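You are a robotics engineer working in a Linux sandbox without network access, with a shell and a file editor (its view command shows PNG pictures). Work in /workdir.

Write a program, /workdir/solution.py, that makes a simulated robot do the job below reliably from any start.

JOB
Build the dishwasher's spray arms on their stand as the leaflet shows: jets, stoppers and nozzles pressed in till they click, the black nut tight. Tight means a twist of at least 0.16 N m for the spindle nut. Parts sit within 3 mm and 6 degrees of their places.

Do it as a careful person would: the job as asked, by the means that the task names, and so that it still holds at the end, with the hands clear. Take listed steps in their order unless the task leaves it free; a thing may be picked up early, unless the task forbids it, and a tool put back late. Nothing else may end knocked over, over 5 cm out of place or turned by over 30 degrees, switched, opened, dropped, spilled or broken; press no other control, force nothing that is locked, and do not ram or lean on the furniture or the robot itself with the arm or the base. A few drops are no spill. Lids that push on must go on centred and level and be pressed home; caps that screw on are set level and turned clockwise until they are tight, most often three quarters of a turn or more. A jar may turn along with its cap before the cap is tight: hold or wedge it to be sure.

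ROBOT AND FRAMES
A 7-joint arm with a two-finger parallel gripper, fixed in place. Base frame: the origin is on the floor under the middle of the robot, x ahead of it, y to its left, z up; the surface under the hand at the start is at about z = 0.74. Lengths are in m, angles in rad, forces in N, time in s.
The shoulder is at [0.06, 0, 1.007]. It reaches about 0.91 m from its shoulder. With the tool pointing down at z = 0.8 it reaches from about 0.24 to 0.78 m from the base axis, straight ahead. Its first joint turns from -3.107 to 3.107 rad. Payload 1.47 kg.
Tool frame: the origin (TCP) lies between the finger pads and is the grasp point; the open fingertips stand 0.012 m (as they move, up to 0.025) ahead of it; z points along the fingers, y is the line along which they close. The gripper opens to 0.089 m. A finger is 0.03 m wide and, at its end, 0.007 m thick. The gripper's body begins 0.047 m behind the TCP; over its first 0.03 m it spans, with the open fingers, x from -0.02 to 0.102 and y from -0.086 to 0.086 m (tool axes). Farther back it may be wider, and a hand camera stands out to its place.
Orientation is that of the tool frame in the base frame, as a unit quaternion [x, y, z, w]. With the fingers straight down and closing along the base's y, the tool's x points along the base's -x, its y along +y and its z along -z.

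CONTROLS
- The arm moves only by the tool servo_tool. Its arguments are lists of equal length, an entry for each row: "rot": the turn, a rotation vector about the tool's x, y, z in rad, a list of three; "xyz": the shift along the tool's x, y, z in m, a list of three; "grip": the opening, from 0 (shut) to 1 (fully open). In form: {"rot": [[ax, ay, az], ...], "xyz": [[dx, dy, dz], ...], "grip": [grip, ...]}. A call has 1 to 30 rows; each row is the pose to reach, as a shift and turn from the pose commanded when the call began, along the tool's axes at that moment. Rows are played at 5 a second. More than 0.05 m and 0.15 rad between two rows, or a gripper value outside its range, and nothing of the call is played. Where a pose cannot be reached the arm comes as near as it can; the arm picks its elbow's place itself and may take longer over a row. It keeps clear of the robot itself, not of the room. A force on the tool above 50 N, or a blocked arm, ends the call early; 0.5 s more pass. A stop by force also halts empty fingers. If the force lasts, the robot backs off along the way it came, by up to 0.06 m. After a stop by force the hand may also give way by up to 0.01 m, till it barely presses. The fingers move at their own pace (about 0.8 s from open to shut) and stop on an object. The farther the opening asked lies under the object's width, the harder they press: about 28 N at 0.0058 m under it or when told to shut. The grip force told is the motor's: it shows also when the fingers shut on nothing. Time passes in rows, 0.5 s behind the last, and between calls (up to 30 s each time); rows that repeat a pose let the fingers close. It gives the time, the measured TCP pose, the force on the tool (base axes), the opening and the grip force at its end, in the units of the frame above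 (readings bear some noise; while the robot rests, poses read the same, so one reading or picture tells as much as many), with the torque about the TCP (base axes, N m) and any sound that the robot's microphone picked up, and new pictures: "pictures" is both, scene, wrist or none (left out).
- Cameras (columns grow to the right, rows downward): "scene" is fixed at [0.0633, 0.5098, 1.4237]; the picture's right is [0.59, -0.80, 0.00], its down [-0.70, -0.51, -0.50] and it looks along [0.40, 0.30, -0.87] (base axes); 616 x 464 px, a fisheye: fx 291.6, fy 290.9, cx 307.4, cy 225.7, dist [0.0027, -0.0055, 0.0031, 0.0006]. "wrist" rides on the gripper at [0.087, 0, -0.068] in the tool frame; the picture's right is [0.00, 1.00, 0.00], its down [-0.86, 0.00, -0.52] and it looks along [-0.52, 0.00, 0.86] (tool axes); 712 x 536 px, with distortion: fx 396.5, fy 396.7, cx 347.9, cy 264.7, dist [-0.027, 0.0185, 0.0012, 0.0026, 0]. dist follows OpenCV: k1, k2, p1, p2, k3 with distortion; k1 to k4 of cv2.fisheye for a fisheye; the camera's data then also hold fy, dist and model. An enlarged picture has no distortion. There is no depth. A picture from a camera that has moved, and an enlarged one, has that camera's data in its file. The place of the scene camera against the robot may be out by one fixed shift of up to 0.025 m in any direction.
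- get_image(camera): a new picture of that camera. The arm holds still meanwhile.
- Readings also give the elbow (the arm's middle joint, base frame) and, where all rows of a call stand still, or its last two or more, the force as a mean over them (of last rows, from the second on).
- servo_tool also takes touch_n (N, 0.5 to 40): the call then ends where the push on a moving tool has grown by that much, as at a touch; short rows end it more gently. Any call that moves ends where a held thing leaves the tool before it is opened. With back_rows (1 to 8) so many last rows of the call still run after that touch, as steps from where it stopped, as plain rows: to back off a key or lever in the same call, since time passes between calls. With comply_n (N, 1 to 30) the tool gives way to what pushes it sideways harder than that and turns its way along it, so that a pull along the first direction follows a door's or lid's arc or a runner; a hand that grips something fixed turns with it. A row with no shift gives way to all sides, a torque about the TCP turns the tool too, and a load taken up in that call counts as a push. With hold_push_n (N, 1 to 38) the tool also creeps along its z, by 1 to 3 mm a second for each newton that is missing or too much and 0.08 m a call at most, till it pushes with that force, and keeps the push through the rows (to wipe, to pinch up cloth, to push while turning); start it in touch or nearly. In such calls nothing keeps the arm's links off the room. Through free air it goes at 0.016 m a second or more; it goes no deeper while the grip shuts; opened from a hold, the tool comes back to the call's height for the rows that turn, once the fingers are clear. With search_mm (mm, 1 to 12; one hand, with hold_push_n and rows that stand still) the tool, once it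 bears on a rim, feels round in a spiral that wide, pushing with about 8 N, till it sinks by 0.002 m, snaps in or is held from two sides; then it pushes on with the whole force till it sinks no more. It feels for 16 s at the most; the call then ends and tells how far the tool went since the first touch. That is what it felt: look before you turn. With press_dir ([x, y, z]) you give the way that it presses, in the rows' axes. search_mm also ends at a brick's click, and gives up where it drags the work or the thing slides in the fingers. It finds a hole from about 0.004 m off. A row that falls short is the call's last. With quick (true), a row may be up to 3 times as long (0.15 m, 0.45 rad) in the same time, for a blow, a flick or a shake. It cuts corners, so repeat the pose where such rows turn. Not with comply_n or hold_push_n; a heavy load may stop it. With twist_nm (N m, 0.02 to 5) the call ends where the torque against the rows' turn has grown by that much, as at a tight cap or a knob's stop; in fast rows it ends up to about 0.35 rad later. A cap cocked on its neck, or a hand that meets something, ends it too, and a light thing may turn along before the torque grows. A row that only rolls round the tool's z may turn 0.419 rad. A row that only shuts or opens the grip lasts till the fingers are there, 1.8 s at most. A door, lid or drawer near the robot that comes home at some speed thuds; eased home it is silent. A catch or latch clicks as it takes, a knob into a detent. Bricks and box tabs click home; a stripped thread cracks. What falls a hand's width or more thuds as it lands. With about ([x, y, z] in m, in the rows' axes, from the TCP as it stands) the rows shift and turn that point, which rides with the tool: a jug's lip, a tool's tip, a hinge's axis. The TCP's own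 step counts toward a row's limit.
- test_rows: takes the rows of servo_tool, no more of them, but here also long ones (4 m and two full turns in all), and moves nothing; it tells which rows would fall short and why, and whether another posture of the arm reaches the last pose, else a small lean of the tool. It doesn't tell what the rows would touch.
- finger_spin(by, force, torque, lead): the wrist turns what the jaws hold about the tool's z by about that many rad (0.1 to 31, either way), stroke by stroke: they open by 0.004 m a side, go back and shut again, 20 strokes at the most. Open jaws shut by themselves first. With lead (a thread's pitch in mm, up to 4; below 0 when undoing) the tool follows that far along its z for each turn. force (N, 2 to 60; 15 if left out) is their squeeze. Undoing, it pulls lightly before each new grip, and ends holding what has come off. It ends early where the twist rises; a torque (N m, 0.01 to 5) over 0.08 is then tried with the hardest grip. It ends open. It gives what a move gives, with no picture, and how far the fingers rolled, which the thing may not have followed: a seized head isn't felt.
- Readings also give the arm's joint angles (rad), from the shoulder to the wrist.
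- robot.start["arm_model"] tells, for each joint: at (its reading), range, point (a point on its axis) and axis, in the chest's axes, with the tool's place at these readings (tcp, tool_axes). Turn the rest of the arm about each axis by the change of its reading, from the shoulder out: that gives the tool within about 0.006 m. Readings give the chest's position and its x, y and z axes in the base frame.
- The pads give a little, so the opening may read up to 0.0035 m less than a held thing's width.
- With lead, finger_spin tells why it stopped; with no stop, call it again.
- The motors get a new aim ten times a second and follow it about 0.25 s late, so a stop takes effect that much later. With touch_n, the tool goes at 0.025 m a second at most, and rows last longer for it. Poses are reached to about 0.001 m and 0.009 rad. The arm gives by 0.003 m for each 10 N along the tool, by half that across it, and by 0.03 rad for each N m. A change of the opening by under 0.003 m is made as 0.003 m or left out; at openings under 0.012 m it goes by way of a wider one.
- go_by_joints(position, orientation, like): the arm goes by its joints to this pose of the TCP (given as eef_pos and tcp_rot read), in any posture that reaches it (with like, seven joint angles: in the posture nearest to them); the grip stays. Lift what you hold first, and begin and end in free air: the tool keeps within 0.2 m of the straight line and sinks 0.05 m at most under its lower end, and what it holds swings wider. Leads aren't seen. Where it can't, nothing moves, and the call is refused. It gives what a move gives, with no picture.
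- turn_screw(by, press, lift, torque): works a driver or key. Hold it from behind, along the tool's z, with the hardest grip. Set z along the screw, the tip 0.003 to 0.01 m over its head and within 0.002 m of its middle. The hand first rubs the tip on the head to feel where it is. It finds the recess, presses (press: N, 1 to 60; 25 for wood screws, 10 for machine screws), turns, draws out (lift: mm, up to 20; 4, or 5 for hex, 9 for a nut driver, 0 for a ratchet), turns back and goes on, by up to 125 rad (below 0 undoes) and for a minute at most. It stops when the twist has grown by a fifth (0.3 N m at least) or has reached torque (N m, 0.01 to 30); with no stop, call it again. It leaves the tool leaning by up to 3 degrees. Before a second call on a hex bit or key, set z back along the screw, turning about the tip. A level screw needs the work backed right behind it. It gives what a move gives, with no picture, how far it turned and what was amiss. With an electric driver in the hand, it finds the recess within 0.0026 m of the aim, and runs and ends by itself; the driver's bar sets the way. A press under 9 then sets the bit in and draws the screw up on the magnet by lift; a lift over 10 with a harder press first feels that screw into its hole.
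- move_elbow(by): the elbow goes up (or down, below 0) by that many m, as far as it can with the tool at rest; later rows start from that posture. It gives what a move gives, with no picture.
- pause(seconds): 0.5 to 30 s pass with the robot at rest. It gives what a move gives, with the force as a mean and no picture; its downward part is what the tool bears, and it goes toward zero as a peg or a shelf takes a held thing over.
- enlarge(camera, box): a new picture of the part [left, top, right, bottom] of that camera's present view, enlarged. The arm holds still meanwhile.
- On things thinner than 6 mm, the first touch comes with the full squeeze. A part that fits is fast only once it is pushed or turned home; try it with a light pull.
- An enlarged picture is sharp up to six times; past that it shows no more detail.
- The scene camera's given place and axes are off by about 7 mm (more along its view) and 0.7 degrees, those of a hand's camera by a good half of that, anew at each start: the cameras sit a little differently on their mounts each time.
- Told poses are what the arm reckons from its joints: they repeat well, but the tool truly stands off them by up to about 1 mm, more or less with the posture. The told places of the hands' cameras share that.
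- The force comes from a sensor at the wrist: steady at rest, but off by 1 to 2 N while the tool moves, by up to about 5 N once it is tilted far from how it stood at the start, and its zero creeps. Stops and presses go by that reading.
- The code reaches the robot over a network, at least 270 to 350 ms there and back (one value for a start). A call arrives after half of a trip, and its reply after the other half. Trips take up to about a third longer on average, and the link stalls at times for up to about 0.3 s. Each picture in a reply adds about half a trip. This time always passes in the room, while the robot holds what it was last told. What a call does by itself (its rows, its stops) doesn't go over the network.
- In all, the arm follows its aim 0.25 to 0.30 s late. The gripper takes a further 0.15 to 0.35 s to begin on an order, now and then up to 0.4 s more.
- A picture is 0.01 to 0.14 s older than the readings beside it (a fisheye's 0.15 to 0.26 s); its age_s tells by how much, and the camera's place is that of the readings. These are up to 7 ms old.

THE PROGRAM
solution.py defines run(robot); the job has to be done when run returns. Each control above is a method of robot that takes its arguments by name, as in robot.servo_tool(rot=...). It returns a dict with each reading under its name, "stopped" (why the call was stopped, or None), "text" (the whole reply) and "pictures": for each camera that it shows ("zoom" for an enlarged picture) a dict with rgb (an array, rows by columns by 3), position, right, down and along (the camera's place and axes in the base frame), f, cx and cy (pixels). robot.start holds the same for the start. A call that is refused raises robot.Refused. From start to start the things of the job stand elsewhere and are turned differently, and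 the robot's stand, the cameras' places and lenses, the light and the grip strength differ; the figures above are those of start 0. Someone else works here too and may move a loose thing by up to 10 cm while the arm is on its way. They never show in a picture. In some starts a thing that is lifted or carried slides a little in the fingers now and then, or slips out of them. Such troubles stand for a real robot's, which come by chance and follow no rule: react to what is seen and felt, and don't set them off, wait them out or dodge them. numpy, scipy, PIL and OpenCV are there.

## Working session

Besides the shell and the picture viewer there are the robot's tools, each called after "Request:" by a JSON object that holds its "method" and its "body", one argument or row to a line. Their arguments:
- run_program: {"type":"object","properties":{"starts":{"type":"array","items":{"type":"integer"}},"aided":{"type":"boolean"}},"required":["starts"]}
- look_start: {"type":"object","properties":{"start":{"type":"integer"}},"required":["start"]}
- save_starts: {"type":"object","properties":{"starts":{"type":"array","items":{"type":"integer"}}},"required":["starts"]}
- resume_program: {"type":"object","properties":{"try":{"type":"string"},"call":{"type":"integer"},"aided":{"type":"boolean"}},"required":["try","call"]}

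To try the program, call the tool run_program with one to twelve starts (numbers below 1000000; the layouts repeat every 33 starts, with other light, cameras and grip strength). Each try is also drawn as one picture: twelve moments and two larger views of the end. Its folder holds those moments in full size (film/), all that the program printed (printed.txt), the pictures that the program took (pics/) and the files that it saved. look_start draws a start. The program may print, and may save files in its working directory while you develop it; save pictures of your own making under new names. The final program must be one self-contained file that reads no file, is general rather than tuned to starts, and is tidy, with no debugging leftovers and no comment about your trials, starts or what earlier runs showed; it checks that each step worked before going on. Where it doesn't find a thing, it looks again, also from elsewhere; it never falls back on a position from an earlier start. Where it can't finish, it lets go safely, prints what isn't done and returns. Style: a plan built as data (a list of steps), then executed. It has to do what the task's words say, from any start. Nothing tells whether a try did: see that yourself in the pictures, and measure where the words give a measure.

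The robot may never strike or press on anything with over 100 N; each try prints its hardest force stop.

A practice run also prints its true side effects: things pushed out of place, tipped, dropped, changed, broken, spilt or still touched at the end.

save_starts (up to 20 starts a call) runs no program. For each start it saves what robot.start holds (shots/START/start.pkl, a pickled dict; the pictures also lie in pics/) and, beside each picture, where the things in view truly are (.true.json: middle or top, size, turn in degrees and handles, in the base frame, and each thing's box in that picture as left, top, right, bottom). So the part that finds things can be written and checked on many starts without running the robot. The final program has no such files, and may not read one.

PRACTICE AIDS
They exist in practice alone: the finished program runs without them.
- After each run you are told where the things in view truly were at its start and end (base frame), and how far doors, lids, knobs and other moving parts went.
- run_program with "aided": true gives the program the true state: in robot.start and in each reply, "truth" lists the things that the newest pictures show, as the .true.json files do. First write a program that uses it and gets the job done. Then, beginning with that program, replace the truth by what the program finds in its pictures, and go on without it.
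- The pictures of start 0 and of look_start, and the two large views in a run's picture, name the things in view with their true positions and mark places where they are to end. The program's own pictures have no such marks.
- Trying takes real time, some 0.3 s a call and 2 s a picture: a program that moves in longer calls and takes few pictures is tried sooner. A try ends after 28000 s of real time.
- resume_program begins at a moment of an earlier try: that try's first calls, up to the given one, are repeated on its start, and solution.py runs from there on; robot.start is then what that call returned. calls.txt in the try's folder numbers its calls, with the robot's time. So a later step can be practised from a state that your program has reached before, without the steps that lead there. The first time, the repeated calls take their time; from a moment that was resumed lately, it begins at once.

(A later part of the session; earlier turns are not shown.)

```bash
cd /workdir; cat src/h_job.py
```

```text
# ---------------------------------------------------------------------------------------------
# Fetching parts
# ---------------------------------------------------------------------------------------------

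SURVEY_HEIGHT, LOOK_HEIGHT = 0.42, 0.26
SURVEY = ((-0.25, -0.12), (-0.33, 0.08), (0.0, 0.08), (0.33, 0.08), (0.25, -0.12))
WIDER_SURVEY = ((0.55, -0.15), (0.6, 0.1), (0.35, 0.3), (0.15, 0.0), (0.0, -0.2), (-0.15, 0.0),
                (-0.35, 0.3), (-0.6, 0.1), (-0.55, -0.15))


class Fetcher:
    """Finds the parts, and takes them up in a grip from which they can be fitted."""

    def __init__(self, robot):
        self.arm = Arm(robot.start)
        self.hand, self.bench = Hand(robot, self.arm), Bench(self.arm.shoulder)
        self.planner = Planner(self.arm, self.bench)

    def travel(self, reaches, what):
        """Goes to the first of the poses that there is a way to."""
        for reach in islice(reaches, 5):
            if self.hand.go(reach.posture, self.bench.obstacles()):
                return reach
        raise Mishap(f"there is no way to {what}")

    def look(self, target, height):
        self.travel(self.planner.viewpoints(target, height), "a point of view")
        self.hand.open_to(FULL_OPENING)
        return self.hand.picture()

    def look_round(self, spots):
        """Views of spots that are given along and across the stand."""
        stand, views = self.bench.stand, []
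        for along, across in spots:
            try:
                views.append(self.look(stand.centre + along * stand.axis + across * stand.across, SURVEY_HEIGHT))
            except Mishap:
                self.hand.shift(0.02 * UP)
        return views

    def find_stand(self):
        hand, shoulder, views = self.hand, self.arm.shoulder, []
        heading = self.planner.outward(hand.place)
        for swing in (0.0, 0.55, -0.55, 1.1, -1.1, -1.65):
            views.append(self.look(shoulder + 0.47 * level(heading + np.copysign(1, heading) * swing), 0.46))
            hand.optics.table_tint = table_tint(views)
            stand, score = Chart(views, shoulder, 0.9).locate(PLATE)
            if score > 0.7:
                break
        else:
            raise Mishap("the stand isn't to be seen")
        if stand.across @ (stand.centre - shoulder) < 0:
            stand.axis = -stand.axis
        self.bench.stand = stand
        views += self.look_round(SURVEY)
        hand.optics.table_tint, hand.optics.mount = table_tint(views), find_mount(views)
        self.bench.read_survey(views)
        self.measure_stand()

    def measure_stand(self):
        """The plate's direction and, from several sides, the place of the spindle."""
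        hand, bench, sightings = self.hand, self.bench, []
        view = self.look(bench.stand.centre, 0.3)
        near, _ = Chart([view], bench.stand.centre, 0.25, cell=0.002).refine(bench.stand)
        stand = measure_stand(view, near)
        top = at_height(stand.centre, BOSS_TOP)
        for side in (0, 1, -1):
            if side:
                self.travel(self.planner.viewpoints(top, 0.3, side * np.array([1.5, 1.2, 0.9])), "a point of view")
            view = hand.zoom(top, 0.04)
            boss = find_rim(view, top, BOSS_RADIUS, 0.01, 0.0004)
            if boss is None:
                raise Mishap("the stand's spindle isn't to be seen")
            sightings.append((view, boss))
        bench.stand = Thing(PLATE, at_height(square_mount(hand.optics, sightings), PLATE.height / 2), stand.axis)

    def survey(self, wanted=None):
        """Looks over the whole table, and farther round if a wanted kind of part doesn't show."""
        views = self.look_round(SURVEY)
        self.bench.read_survey(views)
        if wanted is not None and not self.bench.loose(wanted):
            self.bench.read_survey(views + self.look_round(WIDER_SURVEY))
        self.hand.lost = False

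    def find(self, kind):
        """The loose part of a kind that is easiest to take."""
        if not self.bench.loose(kind):
            self.survey(kind)
        parts = self.bench.loose(kind)
        if not parts:
            raise Mishap(f"no {kind.name} is to be seen")
        return min(parts, key=lambda part: (not self.planner.has_grip(part, ready=True),
                                            apart(part.centre, self.bench.stand.centre)))

    def review(self, part):
        """The part and its neighbours as they lie now, from above."""
        bench = self.bench
        view = self.look(part.centre, 0.36 if isinstance(part.kind, Slab) else LOOK_HEIGHT)
        if bench.slab_moved(view):
            self.survey()
            raise Mishap("things have been moved")
        bench.note_parts(view, 0.22)
        if isinstance(part.kind, Slab):
            bench.slabs[part.kind] = Chart([view], part.centre, 0.25, cell=0.002).refine(part)[0]
        now = min(bench.loose(part.kind), key=lambda other: apart(other.centre, part.centre), default=None)
        if now is None or apart(now.centre, part.centre) > 0.12:
            raise Mishap(f"the {part.kind.name} isn't where it was")
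        return now

    def refit(self, part):
        """Measures the part from close above it."""
        bench, kind = self.bench, part.kind
        view = self.hand.zoom(part.centre, 0.04)
        if isinstance(kind, Round):
            fitted, score = fit_part(view, kind, part.centre, bench.support(part.centre), bench.lookalikes(kind))
            if score < 0.55:
                bench.remove(part)
                raise Mishap(f"the {kind.name} isn't where it was")
            part.centre, part.axis, part.seen_from = fitted.centre, fitted.axis, fitted.seen_from
        if isinstance(kind, Slab) or not (kind.stem or part.lying):
            half = thickness(kind) / 2 * UP
            top = find_rim(view, part.centre + half, kind.face, 0.012 if isinstance(kind, Slab) else 0.004)
            if top is not None:
                part.centre = top - half
            elif isinstance(kind, Slab):
                bench.remove(part)
                raise Mishap(f"the {kind.name} isn't where it was")

    def hover_over(self, part):
        """Brings the open fingers over the part.  Returns the grip that they are set for."""
        hand = self.hand
        for _ in range(3):
            first = next(self.planner.grips(part), None)
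            if first is None:
                break
            hand.open_to(first.opening)
            came_by = self.travel(self.planner.grips(part), f"the {part.kind.name}")
            self.refit(part)
            for grip in islice(self.planner.grips(part), 12):
                if (grip.hold.ready >= came_by.hold.ready and np.abs(grip.posture - came_by.posture).max() < 0.3
                        and np.linalg.norm(rotvec(grip.axes.T @ came_by.axes)) < 0.3):
                    hand.move(grip.place + HOVER * UP, grip.axes, grip.opening)
                    return grip
        raise Mishap(f"the fingers find no room at the {part.kind.name}")

    def pick_up(self, part):
        hand, kind = self.hand, part.kind
        grip = self.hover_over(part)
        if hand.move(grip.place, touch_n=4):
            if hand.place[2] > grip.place[2] + 0.0025:
                raise Mishap(f"the fingers met something beside the {kind.name}")
            hand.move(at_height(hand.aim, hand.place[2] + 0.001))
        hand.move(opening=0.0)
        if hand.opening < 0.004 or (grip.hold.ready and not -0.004 < hand.opening - grip.hold.width < 0.003):
            hand.open_to(grip.opening)
            raise Mishap(f"the fingers missed the {kind.name}")
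        place, in_plane = at_height(grip.place, hand.aim[2]), np.array([1, 0, 1])
        axis = UP if isinstance(kind, Slab) else part.axis
        hand.held = Held(part, grip, (part.centre - place) @ grip.axes * in_plane,
                         unit(axis @ grip.axes * in_plane + [1e-9, 0, 0]), (surface(part) - place) @ grip.axes)
        self.bench.remove(part)
        hand.shift(HOVER * UP, step=0.015)

    def put_down(self):
        """Lays the held part on a free spot, where it is easy to take."""
        hand, held = self.hand, self.hand.held
        landing = self.travel(self.planner.landings(held.part, held.grip), "a free spot")
        hand.move(landing.place + 0.02 * UP)
        hand.move(landing.place - 0.001 * UP, touch_n=2.5)
        hand.move(at_height(hand.aim, hand.place[2] + 0.0005))
        hand.open_to(max(held.grip.opening, hand.opening + 0.008))
        self.bench.add(landing.outcome)
        hand.shift(HOVER * UP, step=0.015)
        return landing.outcome

    def make_room(self, part):
        """Puts away the nearest neighbour of a part that the fingers can't get at."""
        others = [other for other in self.bench.parts
                  if other is not part and apart(other.centre, part.centre) < 0.08]
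        for other in sorted(others, key=lambda other: apart(other.centre, part.centre)):
            if self.planner.has_grip(other):
                self.pick_up(other)
                self.put_down()
                return

    def take(self, kind):
        part = self.find(kind)
        for _ in range(4):
            part = self.review(part)
            if not self.planner.has_grip(part):
                self.make_room(part)
            self.pick_up(part)
            if self.hand.held.grip.hold.ready:
                return self.hand.held
            part = self.put_down()
        raise Mishap(f"the {kind.name} can't be gripped for fitting")

    def clear_stand(self):
        """Moves the parts that the spray arms would cover."""
        for _ in range(len(self.bench.parts)):
            covered = [part for part in self.bench.parts if apart(part.centre, self.bench.stand.centre) < 0.27
                       and not self.planner.has_grip(part, STACKED_BEFORE[part.kind], easy=True)]
            covered = [part for part in covered if self.planner.has_grip(part)]
            if not covered:
                return
            self.pick_up(self.review(min(covered, key=lambda part: not self.planner.has_grip(part, easy=True))))
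            self.put_down()

    def recover(self):
        """Gets clear after a mishap, with empty fingers."""
        hand = self.hand
        hand.shift(np.clip(0.17 - hand.place[2], 0.0, HOVER) * UP, step=0.015)
        if hand.held is not None:
            self.put_down()
        if hand.lost:
            self.survey()


# ---------------------------------------------------------------------------------------------
# Fitting parts
# ---------------------------------------------------------------------------------------------


class Builder(Fetcher):
    """Fits the parts to the stand."""

    def check_held(self, view=None):
        """Brings the held part's place in the fingers up to date."""
        hand, held = self.hand, self.hand.held
        top, kind = held.centre + held.half, held.part.kind
        view = view or hand.zoom(hand.place + hand.axes @ top, kind.face + 0.014)
        found = measure_held(view, top, held.axis, kind.face)
        if found is None:
            raise Mishap(f"the {kind.name} doesn't sit right in the fingers")
        slide, axis, ray = found[0] - top, found[1], unit(top - CAMERA_PLACE)
        aside = slide - (slide @ ray) * ray
        if np.arccos(min(axis @ held.axis, 1.0)) > 0.08:
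            held.axis = unit(axis * [1, 0, 1])
        trust = 1.0 if np.linalg.norm(aside) > 0.0015 else 0.7 * isinstance(kind, Round)
        held.centre = top + aside + trust * (slide - aside) - held.half

    def lower(self, height, force=5):
        """Lowers the held part's foot to a height, giving way to the sides.  Returns how far above it it stops."""
        hand, held = self.hand, self.hand.held
        goal = height - (hand.aim_axes @ held.foot)[2]
        for _ in range(5):
            if not hand.move(at_height(hand.aim, goal - 0.002), step=0.004, touch_n=force):
                break
            if hand.place[2] < goal + 0.0015:
                break
            touched = hand.place[2]
            hand.shift(-0.002 * UP, rest=2)
            aside = hand.push * [1, 1, 0]
            if np.linalg.norm(aside) < 1.5 and hand.place[2] > touched - 0.001:
                break
            hand.shift(GIVE * hand.push)
        return hand.place[2] - goal

    def over_spindle(self, kind, seat):
        """Takes a part and holds it upright just over the spindle.  Returns the height to lower it to."""
        hand, bench = self.hand, self.bench
        held = self.take(kind)
        reach = self.travel(self.planner.spindle_poses(kind, held.foot, seat), "the spindle")
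        self.check_held()
        axes = reach.axes @ turn([0, held.upright_lean, 0])
        foot = axes @ held.foot
        hand.move(at_height(bench.stand.centre, SPINDLE_TOP + 0.006) - foot, axes)
        hand.tare()
        return max(seat, self.planner.lowest_over_spindle(kind) + foot[2])

    def stack(self, index):
        """Puts a part of the stack over the spindle and lowers it to its seat."""
        hand, bench, (kind, seat) = self.hand, self.bench, STACK[index]
        if bench.stacked == index:
            height = self.over_spindle(kind, seat + (NUT_TRAVEL if kind is NUT else 0.0))
            if self.lower(height) > 0.0025:
                hand.move(at_height(hand.aim, hand.aim[2] + SPINDLE_TOP + 0.02 - height), step=0.01)
                raise Mishap(f"the {kind.name} doesn't go down the spindle")
            hand.move(at_height(hand.aim, hand.place[2]))
            bench.stacked += 1
            hand.open_to(hand.opening + 0.012)
            hand.move(at_height(hand.aim, SPINDLE_TOP + 0.06), step=0.015)
        if index == 0:
            self.check_seated(kind, seat)

    def check_seated(self, kind, seat):
        """Looks whether a part that the fingers couldn't follow has slid down to its seat."""
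        top = at_height(self.bench.stand.centre, seat + kind.length)
        for twist in (None, 1.0, -1.0, 0.0):
            if twist is not None:
                self.travel(self.planner.viewpoints(top + 0.05 * self.bench.stand.axis, 0.25, [twist]), "the spindle")
            rim = find_rim(self.hand.zoom(top, 0.03), top, kind.face, 0.002)
            if rim is not None and apart(rim, top) < 0.0025:
                return
        raise Mishap(f"the {kind.name} isn't on its seat")

    def feel_nut(self):
        """How far the nut stands over its seat, felt with the shut fingers."""
        hand, top = self.hand, at_height(self.bench.stand.centre, NUT_SEAT + NUT.length)
        reach = self.travel(self.planner.from_above(top, self.planner.headings(top)), "the nut")
        hand.move(reach.place + 0.02 * UP, opening=0.0, step=0.01)
        if not hand.move(reach.place - 0.003 * UP, step=0.004, touch_n=3):
            raise Mishap("the nut isn't on the spindle")
        rise = hand.place[2] - reach.place[2]
        hand.move(reach.place + 0.02 * UP, reach.axes)
        return rise

    def tighten_nut(self):
        hand, rise = self.hand, self.feel_nut()
        hand.open_to(2 * NUT.radius + 0.012)
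        hand.move(at_height(hand.aim, NUT_SEAT + rise + 0.005 + fingertip(2 * NUT.radius)), step=0.01)
        for _ in range(1 + int(rise / 0.0033)):
            if hand.spin(by=14, force=15, torque=0.25, lead=1.5):
                break
        hand.move(opening=0.0, rest=2)
        free = hand.torque[2]
        for _ in range(25):
            hand.move(axes=hand.aim_axes @ turn([0, 0, 0.012]), rest=2)
            tight = hand.torque[2] - free > NUT_TORQUE + 0.08
            if tight:
                break
        hand.open_to(0.05)
        hand.shift(HOVER * UP, step=0.015)
        if not tight or self.feel_nut() > 0.0025:
            raise Mishap("the nut isn't tight on its seat")

    def square_rinse_arm(self, tolerance):
        """Turns the rinse arm till it lies crosswise."""
        hand, bench = self.hand, self.bench
        for _ in range(7):
            arm = bench.arm_on_stand(RINSE_ARM)
            axis = measure_rinse_arm(self.look(arm.centre, 0.38), arm)
            if axis is None:
                raise Mishap("the rinse arm isn't to be seen")
            bench.rinse_axis = axis
            off = wrap(2 * (bearing(bench.stand.across) - bearing(axis))) / 2
            if abs(off) < tolerance:
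                return
            ends = [at_height(arm.centre + side * np.mean(RINSE_ARM.holes) * axis, RINSE_SEAT + 0.004)
                    for side in (-1, 1)]
            reach = self.travel((reach for end in ends for reach in self.planner.from_above(
                end, [bearing(axis), bearing(-axis)], 0.04)), "the rinse arm")
            hand.open_to(0.04)
            hand.move(reach.place, step=0.015)
            hand.open_to(RINSE_ARM.width + 0.0015)
            for angle in np.linspace(0, np.clip(off, -0.45, 0.45), 4)[1:]:
                swing = turn(angle * UP)
                hand.move(arm.centre + swing @ (reach.place - arm.centre), swing @ reach.axes, step=0.003)
            bench.rinse_axis = swing @ axis
            hand.open_to(0.04)
            hand.shift(HOVER * UP, step=0.015)
        raise Mishap("the rinse arm doesn't stay crosswise")

    def aim_peg(self, reach, arm_kind, distance):
        """Brings the held peg over its hole.  Returns the hole's place."""
        hand, held = self.hand, self.hand.held
        hole = self.bench.hole(arm_kind, distance)
        hole = find_rim(hand.zoom(hole, 0.03), hole, arm_kind.mouth, 0.012 if arm_kind.tipping else 0.004)
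        if hole is not None:
            hand.move(hole + 0.015 * UP - reach.axes @ held.foot, reach.axes)
            view = hand.zoom(hole + 0.018 * UP, 0.022)
            hole = find_rim(view, hole, arm_kind.mouth, 0.003)
            self.check_held(view)
        if hole is None:
            raise Mishap("the hole isn't to be seen")
        if -held.foot[0] - PAD_HALF_WIDTH < held.part.kind.stem_length - 0.002:
            raise Mishap(f"the {held.part.kind.name} has slid too far into the fingers")
        return hole

    def bear_down(self, force):
        for _ in range(6):
            if self.hand.push[2] > force:
                return
            self.hand.shift(-0.001 * UP, rest=2)

    def press(self, floor, force, sway=0.0):
        """Pushes down till there is a click, easing whatever binds.  Returns whether there was one."""
        hand, clicks = self.hand, self.hand.clicks
        while hand.clicks == clicks:
            if hand.push[2] > force or hand.place[2] < floor:
                return False
            hand.shift(GIVE / 2 * hand.push * [1, 1, 0] - 0.002 * UP, rest=2, sway=sway)
        return True

    def insert_peg(self, hole, upright, arm_kind):
        """Leads the held peg into the hole and presses it.  Returns whether it clicked.

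        An arm that tips would swing away from a touch on the hole's edge, so there the peg is set
        down beside the hole, leaning as the arm will, and is slid in.
        """
        hand, outward = self.hand, level(bearing(hole - self.bench.stand.centre))
        sink = arm_kind.tipping * apart(hole, self.bench.stand.centre)
        axes = turn(arm_kind.tipping * np.cross(UP, outward)) @ upright
        mouth = hole - axes @ hand.held.foot - sink * UP
        hand.move(mouth - 0.006 * outward * bool(sink) + (sink + 0.004) * UP, axes)
        hand.tare()
        if sink:
            hand.move(at_height(hand.aim, mouth[2] - 0.001), step=0.003, rest=2)
            self.bear_down(2.5)
            hand.shift(0.01 * outward - 0.001 * UP, step=0.0015, rest=1)
            hand.move(at_height(mouth, hand.aim[2] - 0.001), step=0.002, rest=2)
        else:
            hand.move(mouth - 0.005 * UP, step=0.003, rest=2)
        floor, sway = mouth[2] - hand.held.part.kind.stem_length - 0.002 - sink / 2, 0.0007 * bool(sink)
        return self.press(floor, 11, sway) or (
            hand.place[2] < mouth[2] - 0.002 - sink / 5 and self.press(floor, 19, sway))

    def peg_depth(self, hole, arm_kind):
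        """Eases the push and measures how deep the held peg is in the hole."""
        hand = self.hand
        for _ in range(5):
            if hand.push[2] > 5:
                hand.shift(GIVE * (hand.push - 3 * UP), rest=2)
        self.check_held()
        sink = arm_kind.tipping * apart(hole, self.bench.stand.centre)
        return hole[2] - sink - (hand.place + hand.axes @ hand.held.foot)[2]

    def set_peg(self, peg, arm_kind, distance):
        """Takes a peg and puts it into its hole, as far as the grip on it allows."""
        hand, bench = self.hand, self.bench
        held = self.take(peg)
        reach = self.travel(self.planner.peg_poses(arm_kind, distance, held.foot, held.upright_lean, peg), "the hole")
        for _ in range(3):
            hole = self.aim_peg(reach, arm_kind, distance)
            upright = tool_axes(bearing(reach.axes[:, 2]), held.upright_lean)
            clicked = self.insert_peg(hole, upright, arm_kind)
            depth = peg.stem_length if clicked else self.peg_depth(hole, arm_kind)
            if depth > 0.004:
                break
            hand.move(at_height(hand.aim, reach.place[2] + 0.025), step=0.002)
            hand.move(reach.place + peg_approach(reach.axes), reach.axes)
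        else:
            raise Mishap(f"the {peg.name} doesn't go into its hole")
        bench.pegs[arm_kind, distance] = clicked
        hand.move(hole - depth * UP - upright @ held.foot, upright, step=0.002, rest=2)
        hand.shift(GIVE / 2 * hand.push)
        hand.open_to(2 * peg.radius + 0.006)
        hand.shift(0.03 * UP, step=0.01)
        hand.shift(peg_approach(reach.axes) - 0.01 * UP)

    def press_home(self, peg, arm_kind, distance):
        """Presses a peg that stands in its hole with the shut fingertips."""
        hand, bench = self.hand, self.bench
        top = bench.hole(arm_kind, distance) + (peg.length - peg.stem_length) * UP
        outward, sink = level(bearing(top - bench.stand.centre)), arm_kind.tipping * abs(distance)
        headings = bearing(outward) + np.pi / 2 * np.arange(4)
        reach = self.travel(self.planner.from_above(top, headings), f"the {peg.name}")
        axes = turn(arm_kind.tipping * np.cross(UP, outward)) @ reach.axes
        place = top + 0.03 * arm_kind.tipping * outward - fingertip(0.0) * axes[:, 2]
        hand.move(place + 0.012 * UP, axes, opening=0.0, step=0.01)
        hand.tare()
        hand.move(place + (0.002 - sink) * UP, step=0.002, rest=2)
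        bench.pegs[arm_kind, distance] = self.press(place[2] - 1.5 * sink - 0.004, 32)
        hand.move(place + 0.005 * UP, step=0.002)
        hand.shift(HOVER * UP)
        if not bench.pegs[arm_kind, distance]:
            raise Mishap(f"the {peg.name} doesn't click in")

    def fit_peg(self, peg, arm_kind, distance):
        for stage, due in ((self.set_peg, None), (self.press_home, False)):
            if self.bench.pegs.get((arm_kind, distance)) is due:
                if arm_kind is RINSE_ARM:
                    self.square_rinse_arm(0.1)
                stage(peg, arm_kind, distance)


# ---------------------------------------------------------------------------------------------
# The plan
# ---------------------------------------------------------------------------------------------


@dataclass(frozen=True)
class Step:
    name: str
    action: object
    arguments: tuple = ()


def make_plan():
    def stacking(*indices):
        return [Step(f"put the {STACK[index][0].name} on the spindle", Builder.stack, (index,))
                for index in indices]

    def pegs(peg, arm, distances):
        return [Step(f"press a {peg.name} into the {arm.name} at {side * distance:+.3f} m",
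                     Builder.fit_peg, (peg, arm, side * distance))
                for distance in distances for side in (-1, 1)]

    return [Step("find the stand and the parts", Builder.find_stand),
            Step("clear the stand", Builder.clear_stand),
            *stacking(0, 1),
            *pegs(JET, WASH_ARM, WASH_ARM.holes[:-1]),
            *pegs(STOPPER, WASH_ARM, WASH_ARM.holes[-1:]),
            *stacking(2, 3, 4, 5),
            Step("tighten the nut", Builder.tighten_nut),
            *pegs(NOZZLE, RINSE_ARM, RINSE_ARM.holes),
            Step("leave the rinse arm crosswise", Builder.square_rinse_arm, (0.035,))]


def attempt(builder, step, tries=5):
    """Does a step, trying again after a mishap.  Returns whether it is done."""
    for count in range(tries + 1):
        try:
            if count:
                builder.recover()
            if count < tries:
                step.action(builder, *step.arguments)
                return True
        except (Mishap, builder.hand.robot.Refused) as mishap:
            print(f"{step.name}: {mishap}")
    return False


def run(robot):
    builder, plan = Builder(robot), make_plan()
    for index, step in enumerate(plan):
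        if not attempt(builder, step):
            print("Not done:", "; ".join(left.name for left in plan[index:]))
            return
    print("The spray arms are built.")
```

```bash
cd /workdir; cat src/d_bench.py src/f_grips.py
```

```text
# ---------------------------------------------------------------------------------------------
# What is known of the bench
# ---------------------------------------------------------------------------------------------

LEAFLET_SLOPE = 2.2
STACK = ((RING, BOSS_TOP), (WASH_ARM, WASH_SEAT), (SPACER, SPACER_SEAT), (RINSE_ARM, RINSE_SEAT),
         (RING, RING_SEAT), (NUT, NUT_SEAT))
STACKED_BEFORE = {JET: 2, STOPPER: 2, SPACER: 2, RING: 4, NUT: 5, NOZZLE: 6}


def block(centre, top, radius=0.0, axis=(1.0, 0.0), half_length=0.0, half_width=0.0):
    """An upright obstacle: a rectangle grown by `radius`, from the table up to `top`."""
    return (centre[0], centre[1], axis[0], axis[1], half_length, half_width, radius, top)


def blocks_of(thing):
    kind = thing.kind
    if isinstance(kind, Slab):
        top = thing.centre[2] + kind.height / 2
        return [block(thing.centre, top, 0.0, thing.axis, kind.length / 2, kind.width / 2),
                block(thing.centre, top, kind.hub)]
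    if not thing.lying:
        return [block(thing.centre, thing.centre[2] + kind.length / 2, kind.radius)]
    head = thing.centre + thing.axis * kind.stem_length / 2
    return [block(head, head[2] + kind.radius, 0.0, thing.axis,
                  (kind.length - kind.stem_length) / 2, kind.radius),
            block(thing.centre, head[2] + kind.stem, 0.0, thing.axis, kind.length / 2, kind.stem)]


def block_shape(row, margin=0.002):
    """The corners of a block."""
    x, y, c, s, half_length, half_width, radius, top = row
    rim = grid([-half_length, half_length], [-half_width, half_width], [0.0, top])
    rim = rim @ np.array([[c, s, 0], [-s, c, 0], UP]) + [x, y, 0]
    return (rim[:, None] + (radius + margin) * circle(UP, 8)).reshape(-1, 3)


class Obstacles:
    """Blocks on the table, and the table itself."""

    def __init__(self, blocks):
        self.rows = np.array(blocks, float).reshape(-1, 8)
        self.extent = np.hypot(self.rows[:, 4], self.rows[:, 5]) + self.rows[:, 6]

    def distances(self, points, chosen=slice(None)):
        x, y, c, s, half_length, half_width, radius, _ = self.rows[chosen].T
        dx, dy = points[:, :1] - x, points[:, 1:2] - y
        return np.hypot(np.maximum(np.abs(dx * c + dy * s) - half_length, 0),
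                        np.maximum(np.abs(dy * c - dx * s) - half_width, 0)) - radius

    def depth(self, points, margin):
        """How far the points would have to rise to be clear of all that is within the margin."""
        lowest, middle = points[:, 2].min(), points.mean(0)
        reach = np.hypot(*(points - middle)[:, :2].T).max() + margin
        near = np.hypot(*(self.rows[:, :2] - middle[:2]).T) < reach + self.extent
        near &= self.rows[:, 7] > lowest - margin - 0.03
        if not near.any():
            return -lowest
        tops = np.where(self.distances(points, near) < margin, self.rows[near, 7], 0.0)
        return np.max(tops.max(1) - points[:, 2])

    def clears(self, points, margin):
        return self.depth(points, margin) < -margin


class Bench:
    """The stand with what is built on it, and the things that lie about."""

    def __init__(self, shoulder):
        self.shoulder = shoulder
        self.chart = self.stand = self.leaflet = self.rinse_axis = None
        self.slabs, self.parts, self.clutter = {}, [], []
        self.stacked = 0            # how many entries of STACK are on the spindle
        self.pegs = {}              # for (arm, distance along it): whether the peg in that hole has clicked

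    def loose(self, kind):
        return [thing for thing in [*self.slabs.values(), *self.parts] if thing.kind is kind]

    def add(self, thing):
        if isinstance(thing.kind, Slab):
            self.slabs[thing.kind] = thing
        else:
            self.parts.append(thing)

    def remove(self, thing):
        self.slabs.pop(thing.kind, None)
        self.parts = [part for part in self.parts if part is not thing]

    def arm_on_stand(self, kind):
        if kind is WASH_ARM:
            return Thing(kind, at_height(self.stand.centre, WASH_SEAT + kind.height / 2), self.stand.axis)
        axis = self.stand.across if self.rinse_axis is None else self.rinse_axis
        return Thing(kind, at_height(self.stand.centre, RINSE_SEAT + kind.height / 2), axis)

    def hole(self, kind, distance):
        arm = self.arm_on_stand(kind)
        return arm.centre + distance * arm.axis + kind.height / 2 * UP

    def spindle_blocks(self):
        return [block(self.stand.centre, BOSS_TOP, 0.025), block(self.stand.centre, SPINDLE_TOP, 0.006)]

    def stand_blocks(self):
        stand = self.stand
        return blocks_of(stand) + self.spindle_blocks() + [
            block(stand.centre + side * 0.15 * stand.axis, 0.052, 0.0, stand.axis, 0.009, 0.026)
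            for side in (-1, 1)]

    def built_blocks(self, stacked=None):
        """What is built, or what will be once `stacked` parts are on the spindle, with their pegs."""
        blocks = []
        for kind, seat in STACK[:self.stacked if stacked is None else stacked]:
            if isinstance(kind, Round):
                blocks.append(block(self.stand.centre, seat + kind.length, kind.radius))
                continue
            blocks += blocks_of(self.arm_on_stand(kind))
            peg = JET if kind is WASH_ARM else NOZZLE
            for distance in (side * d for d in kind.holes for side in (-1, 1)):
                if stacked is not None or (kind, distance) in self.pegs:
                    hole = self.hole(kind, distance)
                    blocks.append(block(hole, hole[2] + peg.length - peg.stem_length, peg.radius))
        return blocks

    def leaflet_blocks(self):
        if self.leaflet is None:
            return []
        back = self.leaflet.across
        foot = self.leaflet.centre - back * LEAFLET.width / 2
        return [block(foot + back * (depth + 0.22) / 2, min(LEAFLET.height, (depth + 0.012) * LEAFLET_SLOPE),
                      0.0, self.leaflet.axis, LEAFLET.length / 2 + 0.005, (0.22 - depth) / 2)
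                for depth in span(0.0, 0.12, 0.012)]

    def obstacles(self, without=(), stacked=None):
        blocks = self.leaflet_blocks() + self.clutter
        if self.stand is not None:
            blocks += self.stand_blocks() + self.built_blocks(stacked)
        for thing in [*self.slabs.values(), *self.parts]:
            if thing not in without:
                blocks += blocks_of(thing)
        return Obstacles(blocks)

    def support(self, place):
        """The height of what a small part would lie on there."""
        return max([0.0] + [s.kind.height for s in [self.stand, *self.slabs.values()] if covers(s, place)])

    def on_table(self, place, margin=0.0):
        ring = place + margin * circle(UP, 8)
        return bool(np.all(self.chart.patch.read(self.chart.table.astype(np.float32), ring) > 0.5))

    def shapes(self, blocks):
        return [block_shape(row) for row in blocks]

    def leaflet_shape(self):
        if self.leaflet is None:
            return []
        side, depth = grid(span(-0.22, 0.22, 0.04), span(0.0, 0.2, 0.02)).T
        height = np.minimum(depth * LEAFLET_SLOPE, LEAFLET.height)
        foot = at_height(self.leaflet.centre - self.leaflet.across * LEAFLET.width / 2, 0.0)
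        local = np.r_[np.c_[side, depth, height], np.c_[side, depth, 0 * height]]
        return [foot + local @ np.array([self.leaflet.axis, self.leaflet.across, UP])]

    def lookalikes(self, kind):
        """Shapes of the things that have the colour of this kind of part."""
        blocks = self.built_blocks()
        if kind.stem or kind is SPACER:
            own = {RING.radius, NUT.radius, WASH_ARM.hub, RINSE_ARM.hub, 0.0}
            shapes = [block_shape(row, 0.006) for row in blocks if row[6] not in own]
            floors = [BOSS_TOP + 0.02 if row[7] < RINSE_SEAT + 0.01 else RINSE_SEAT
                      for row in blocks if row[6] not in own]
            return self.leaflet_shape() + [np.maximum(s, [-9, -9, z]) for s, z in zip(shapes, floors)]
        blocks += self.stand_blocks() if kind is NUT else self.spindle_blocks()
        for slab in self.slabs.values():
            if kind is RING or slab.kind.hub:
                blocks += blocks_of(slab)
        return self.leaflet_shape() + self.shapes(blocks)

    def read_survey(self, views):
        """Finds all that is on the table anew."""
        built = self.shapes(self.built_blocks()) if self.stacked else []
        self.chart = chart = Chart(views, self.stand.centre, 0.8, built)
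        chart.erase(corners(self.stand, 0.002))
        self.slabs, self.parts, self.leaflet, self.clutter = {}, [], None, []
        for kind in (JET_BOARD, WASH_ARM, RINSE_ARM, NOZZLE_BOARD, LEAFLET):
            if kind not in dict(STACK[:self.stacked]):
                slab, score = chart.locate(kind)
                if score > (0.45 if kind is LEAFLET else 0.6):
                    self.slabs[kind] = slab
                    chart.erase(corners(slab, 0.002))
        self.leaflet = self.slabs.pop(LEAFLET, None)
        for view in views:
            self.note_parts(view, 0.45)
        self.clutter = self.unknown_blocks()

    def unknown_blocks(self):
        """Whatever else stands on the table counts as tall."""
        chart = self.chart
        rest = ((chart.signs > 0) & ~chart.bare).astype(np.uint8)
        for row in self.obstacles().rows:
            chart.patch.fill(rest, block_shape(row, 0.015), 0)
        rest = cv2.morphologyEx(rest, cv2.MORPH_OPEN, disc(6))
        blocks = []
        for outline in cv2.findContours(rest, cv2.RETR_EXTERNAL, cv2.CHAIN_APPROX_SIMPLE)[0]:
            (i, j), size, angle = cv2.minAreaRect(outline)
            centre = chart.patch.centre[:2] + (np.array([i, j]) - chart.patch.half) * chart.patch.cell
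            blocks.append(block(centre, 0.2, 0.01, level(np.radians(angle)),
                                *np.multiply(size, chart.patch.cell / 2)))
        return blocks

    def note_parts(self, view, half):
        """Brings the list of small parts up to date with a wide view."""
        overlay = Overlay(view, at_height(view.place, 0.01), half, 0.0015)
        table = self.chart.patch.read(self.chart.table, overlay.points.reshape(-1, 3))
        table = table.reshape(overlay.points.shape[:2])
        seen = []
        for kind in SMALL_KINDS:
            hidden = self.lookalikes(kind)

            def identify(near):
                for known in self.parts:
                    if (known.kind is kind and known not in seen and apart(known.centre, near) < 0.011
                            and known.seen_from < 0.9 * np.linalg.norm(view.place - near)):
                        return known
                part, score = fit_part(view, kind, near, self.support(near), hidden)
                alone = not any(apart(part.centre, p.centre) < 0.011 for p in seen)
                return part if score > 0.62 and alone and self.on_table(part.centre) else None

            for part in spot_parts(overlay, kind, hidden, table, identify):
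                seen.append(part)
        self.parts = seen + [p for p in self.parts if apart(p.centre, view.place) > 0.06
                             and not any(apart(p.centre, s.centre) < 0.014 for s in seen)]

    def slab_moved(self, view):
        chart = Chart([view], view.place, 0.3)
        return any(chart.shows_gone(slab) for slab in self.slabs.values())


# ---------------------------------------------------------------------------------------------
# Choosing grips and poses
# ---------------------------------------------------------------------------------------------

HOVER = 0.06
SHOULDER_GAP = 0.003            # how much of a peg's head stays below the pads
ARM_GRIP_OFFSET = {WASH_ARM: 0.04, RINSE_ARM: 0.035}
TIP_OVER = 0.57                 # a part is tipped over by going from this lean to the opposite one


@dataclass
class Reach:
    """A pose of the tool, and the posture from which it is approached."""
    place: np.ndarray
    axes: np.ndarray
    posture: np.ndarray


@dataclass
class Hold:
    """A way to take a part: `point` on it is to lie `shift` along the pads from their middle."""
    heading: float
    width: float
    point: np.ndarray
    shift: float = 0.0
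    lean: float = 0.0
    roll: float = 0.0
    ready: bool = False         # whether the part can be fitted straight from this hold
    easy: bool = True


@dataclass
class Grip(Reach):
    hold: Hold
    opening: float


@dataclass
class Landing(Reach):
    outcome: Thing              # how the part will lie


def bite(point, opening):
    """How deep a point in the tool's frame lies within the pads' outline."""
    x = abs(point[0]) - (PAD_HALF_WIDTH - PAD_CORNER)
    z = point[2] - (fingertip(opening) - PAD_CORNER)
    return PAD_CORNER - np.hypot(max(x, 0), max(z, 0)) - min(max(x, z), 0)


def is_toppled(part):
    """Pegs are gripped lying and the other parts standing."""
    return isinstance(part.kind, Round) and part.lying != bool(part.kind.stem)


def surface(thing):
    """Points on a thing, for keeping it clear while it is carried."""
    kind = thing.kind
    if isinstance(kind, Round):
        return np.concatenate(shells(kind, thing.centre, thing.axis))[::2]
    local = grid(span(-kind.length / 2, kind.length / 2, 0.015), [-kind.width / 2, kind.width / 2],
                 [-kind.height / 2])
    return thing.centre + local @ np.array([thing.axis, thing.across, UP])


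class Planner:
    """Finds poses that the arm can reach without touching anything."""

    def __init__(self, arm, bench):
        self.arm, self.bench = arm, bench

    def outward(self, place):
        return bearing(place - self.arm.shoulder)

    def headings(self, place, step=0.35):
        """All headings, those that leave the wrist least twisted first."""
        twists = sorted(np.arange(-8 * 0.35, 8.1 * 0.35, step), key=abs)
        return [self.outward(place) + twist for twist in twists]

    def reaches(self, place, axes, opening, obstacles, approach=HOVER * UP):
        """The ways to bring the hand to a pose from `place + approach`."""
        if obstacles.clears(place + body_points(round(opening, 3)) @ axes.T, 0.004):
            for q in self.arm.postures(place, axes):
                before = self.arm.follows(q, place + approach, axes)
                if before is not None and self.arm.links_clear(q, obstacles):
                    yield Reach(place, axes, before)

    def viewpoints(self, target, height, twists=(0.0, 0.5, -0.5)):
        """Poses from which the camera looks down on a place, from as nearly above as can be."""
        obstacles, heading = self.bench.obstacles(), self.outward(target)
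        distance = apart(target, self.arm.shoulder)
        for back, up, twist in product((0.0, 0.05, 0.1, 0.16, 0.24), (0.0, 0.05), twists):
            camera = at_height(target, height + up) + (max(distance - back, 0.34) - distance) * level(heading)
            lean = CAMERA_DOWN + 0.7 * np.arctan2(back, height)
            axes = tool_axes(heading + twist, lean)
            place = camera - axes @ CAMERA_PLACE
            if obstacles.clears(place + hand_points(FULL_OPENING) @ axes.T, 0.025):
                yield from self.reaches(place, axes, FULL_OPENING, obstacles, 0 * UP)

    def holds(self, part):
        """The ways to take a part, the best first."""
        kind, direction = part.kind, bearing(part.axis)
        if isinstance(kind, Slab):
            for roll, extra, side in product((0.0, 0.08, -0.08, 0.16, -0.16), (0.0, 0.008, 0.016), (0, np.pi)):
                yield Hold(direction + side, kind.width, part.centre, -ARM_GRIP_OFFSET[kind] - extra,
                           roll=roll, ready=True)
            return
        if part.lying:
            plain = [Hold(direction + side, 2 * kind.radius, part.centre + 0.002 * part.axis) for side in (0, np.pi)]
        else:
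            plain = [Hold(heading, 2 * kind.radius, part.centre + 0.2 * kind.length * UP)
                     for heading in self.headings(part.centre)]
        awkward = plain
        if part.lying and kind.stem:
            edge = part.centre + (kind.stem_length + SHOULDER_GAP - kind.length / 2) * part.axis
            for roll in (0.0, 0.08, -0.08):
                yield Hold(direction, 2 * kind.radius, edge, -PAD_HALF_WIDTH, -kind.grip_lean, roll, True)
            awkward = [replace(h, point=part.centre + d * part.axis) for d in (0.007, -0.007) for h in plain]
            plain += [Hold(direction + side, kind.length, part.centre) for side in (np.pi / 2, -np.pi / 2)]
            awkward += plain
        elif is_toppled(part):
            for lean, shift, hold in product((-TIP_OVER, TIP_OVER), (0.0, 0.003, -0.003), plain):
                yield replace(hold, lean=lean, shift=shift)
        else:
            yield from (replace(hold, ready=True) for hold in plain)
        leans = (0.3, -0.3, 0.55, -0.55, 0.8, 0.95)
        poses = [(0.0, 0.0), (0.0, 0.009), (0.0, -0.009)] + [(lean, -0.01 * np.sign(lean)) for lean in leans]
        corners_only = list(product((0.0, *leans), (0.012, -0.012)))
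        tiers = [(plain, poses, (0.0, 0.3, -0.3), (0.0,)),
                 (awkward, poses + corners_only, (0.0, 0.3, -0.3, 0.6, -0.6), (0.0, 0.16, -0.16))]
        for easy, (holds, poses, skews, rolls) in zip((True, False), tiers):
            for skew, roll, (lean, shift), hold in product(skews if part.lying else (0.0,), rolls, poses, holds):
                yield Hold(hold.heading + skew, hold.width + 0.012 * abs(skew), hold.point, shift, lean, roll,
                           easy=easy)

    def grips(self, part, stacked=None, ready=False, easy=False):
        """The grips on a part, the best first, now or once `stacked` parts are on the spindle."""
        obstacles = self.bench.obstacles([part], stacked)
        for hold in self.holds(part):
            if hold.ready < ready or hold.easy < easy:
                return
            axes = tool_axes(hold.heading, hold.lean, hold.roll)
            for play, margin in ((0.005, 0.002), (0.0025, 0.001), (0.002, 0.0003)):
                opening = round(hold.width + 2 * play, 3)
                place = hold.point - axes @ [hold.shift, 0.0, fingertip(opening) - PAD_CORNER]
                lift = obstacles.depth(place + finger_points(opening) @ axes.T, margin)
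                place = place + (lift + (0.003 if part.kind is NUT else 0.001)) * UP
                local = axes.T @ (hold.point - place)
                place = place + local[1] * axes[:, 1] * [1, 1, 0]
                if hold.ready:
                    firm = fingertip(opening) - local[2] > (0.0027 if part.lying or part.kind is RING else 0.006)
                else:
                    firm = bite(local, opening) > 0.0018
                if firm:
                    reach = next(self.reaches(place, axes, opening, obstacles), None)
                    if reach is not None:
                        yield Grip(**vars(reach), hold=hold, opening=opening)
                    break

    def has_grip(self, part, stacked=None, ready=False, easy=False):
        return next(self.grips(part, stacked, ready, easy), None) is not None

    def free_spots(self, near, without=()):
        """Places on the table that are easy to reach and stay clear of the work, the nearest first."""
        bench = self.bench
        spots = at_height(self.arm.shoulder, 0.0) + grid(span(-0.66, 0.66, 0.02), span(-0.66, 0.66, 0.02), [0.0])
        radius = np.hypot(*(spots - self.arm.shoulder)[:, :2].T)
        spots = spots[(radius > 0.32) & (radius < 0.66) & (bench.chart.patch.read(bench.chart.table, spots) > 0)]
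        room = bench.obstacles(without, len(STACK)).distances(spots).min(1)
        cost = np.hypot(*(spots - near)[:, :2].T) - 8 * np.minimum(room, 0.06)
        return (spots[i] for i in np.argsort(cost) if room[i] > 0.028 and bench.on_table(spots[i], 0.05))

    def landings(self, part, grip):
        """Poses in which to put a held part down so that it can be gripped for fitting."""
        kind, obstacles = part.kind, self.bench.obstacles()
        tipped = abs(grip.hold.lean) == TIP_OVER
        lean = -grip.hold.lean if tipped else grip.hold.lean
        held = (surface(part) - grip.place) @ grip.axes
        centre, axis = grip.axes.T @ (part.centre - grip.place), grip.axes.T @ part.axis
        for spot in islice(self.free_spots(part.centre), 60):
            for heading in self.headings(spot, 0.7):
                axes = tool_axes(heading, lean, grip.hold.roll)
                fingers = finger_points(grip.opening) @ axes.T
                place = at_height(spot - axes @ centre, -min((held @ axes.T)[:, 2].min(), fingers[:, 2].min() - 0.0008))
                pointing = axes @ axis
                pointing = level(bearing(pointing)) if abs(pointing[2]) < 0.7 else UP
                outcomes = [resting(kind, spot, side * pointing, 0.0) for side in ((1, -1) if tipped else (1,))]
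                if not obstacles.clears(place + fingers + 0.004 * UP, 0.003):
                    continue
                reach = next(self.reaches(place, axes, grip.opening, obstacles), None)
                if reach is not None and all(self.has_grip(p, len(STACK), not is_toppled(p)) for p in outcomes):
                    yield Landing(**vars(reach), outcome=outcomes[0])

    def from_above(self, point, headings, opening=0.0):
        """Poses with the fingertips straight down at a point."""
        obstacles = self.bench.obstacles()
        for heading in sorted(headings, key=lambda heading: abs(wrap(heading - self.outward(point)))):
            yield from self.reaches(point + fingertip(opening) * UP, tool_axes(heading), opening, obstacles)

    def lowest_over_spindle(self, kind):
        """How low the TCP may go with a part on the spindle, which passes between the fingers."""
        return 0.0 if isinstance(kind, Slab) else SPINDLE_TOP - 0.038

    def spindle_poses(self, kind, foot, seat):
        """Poses that hold a part on its seat; `foot` is the foot of its bore in the tool's frame."""
        bench = self.bench
        headings = self.headings(bench.stand.centre)
        if isinstance(kind, Slab):
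            along = bearing(bench.stand.axis if kind is WASH_ARM else bench.stand.across)
            headings = sorted((along, along + np.pi), key=lambda heading: abs(wrap(heading - headings[0])))
        for heading in headings:
            axes = tool_axes(heading)
            place = at_height(bench.stand.centre, seat) - axes @ foot
            hover = place + (SPINDLE_TOP + 0.025 - seat) * UP
            place[2] = max(place[2], self.lowest_over_spindle(kind))
            yield from self.reaches(place, axes, 0.05, bench.obstacles(), hover - place)

    def peg_poses(self, arm_kind, distance, tip, lean, peg):
        """Poses that hold a peg upright and home in a hole; `tip` is its tip in the tool's frame."""
        bench, found = self.bench, []
        hole, obstacles = bench.hole(arm_kind, distance), bench.obstacles()
        opening = round(2 * peg.radius + 0.006, 3)
        square = bearing(bench.arm_on_stand(arm_kind).across)
        for side, skew in product((0, np.pi), span(-1.1, 1.1, 0.1)):
            heading = square + side + skew
            axes = tool_axes(heading, lean)
            place = hole - peg.stem_length * UP - axes @ tip
            give = (0.012 if arm_kind is RINSE_ARM else 0.002) * UP
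            if (obstacles.depth(place + finger_points(opening) @ axes.T, 0.002) > 0.003
                    or not obstacles.clears(place - give + body_points(opening) @ axes.T, 0.003)):
                continue
            for reach in self.reaches(place, axes, opening, obstacles, peg_approach(axes)):
                spare = np.min(np.abs(self.arm.limits - reach.posture[:, None]))
                found.append((abs(skew) + 0.5 * abs(reach.posture[2]) - 5 * min(spare, 0.25), reach))
        return [reach for _, reach in sorted(found, key=lambda entry: entry[0])]


def peg_approach(axes):
    """From here the hole shows beyond the fingertips."""
    return 0.04 * UP - 0.085 * level(bearing(axes[:, 2]))
```

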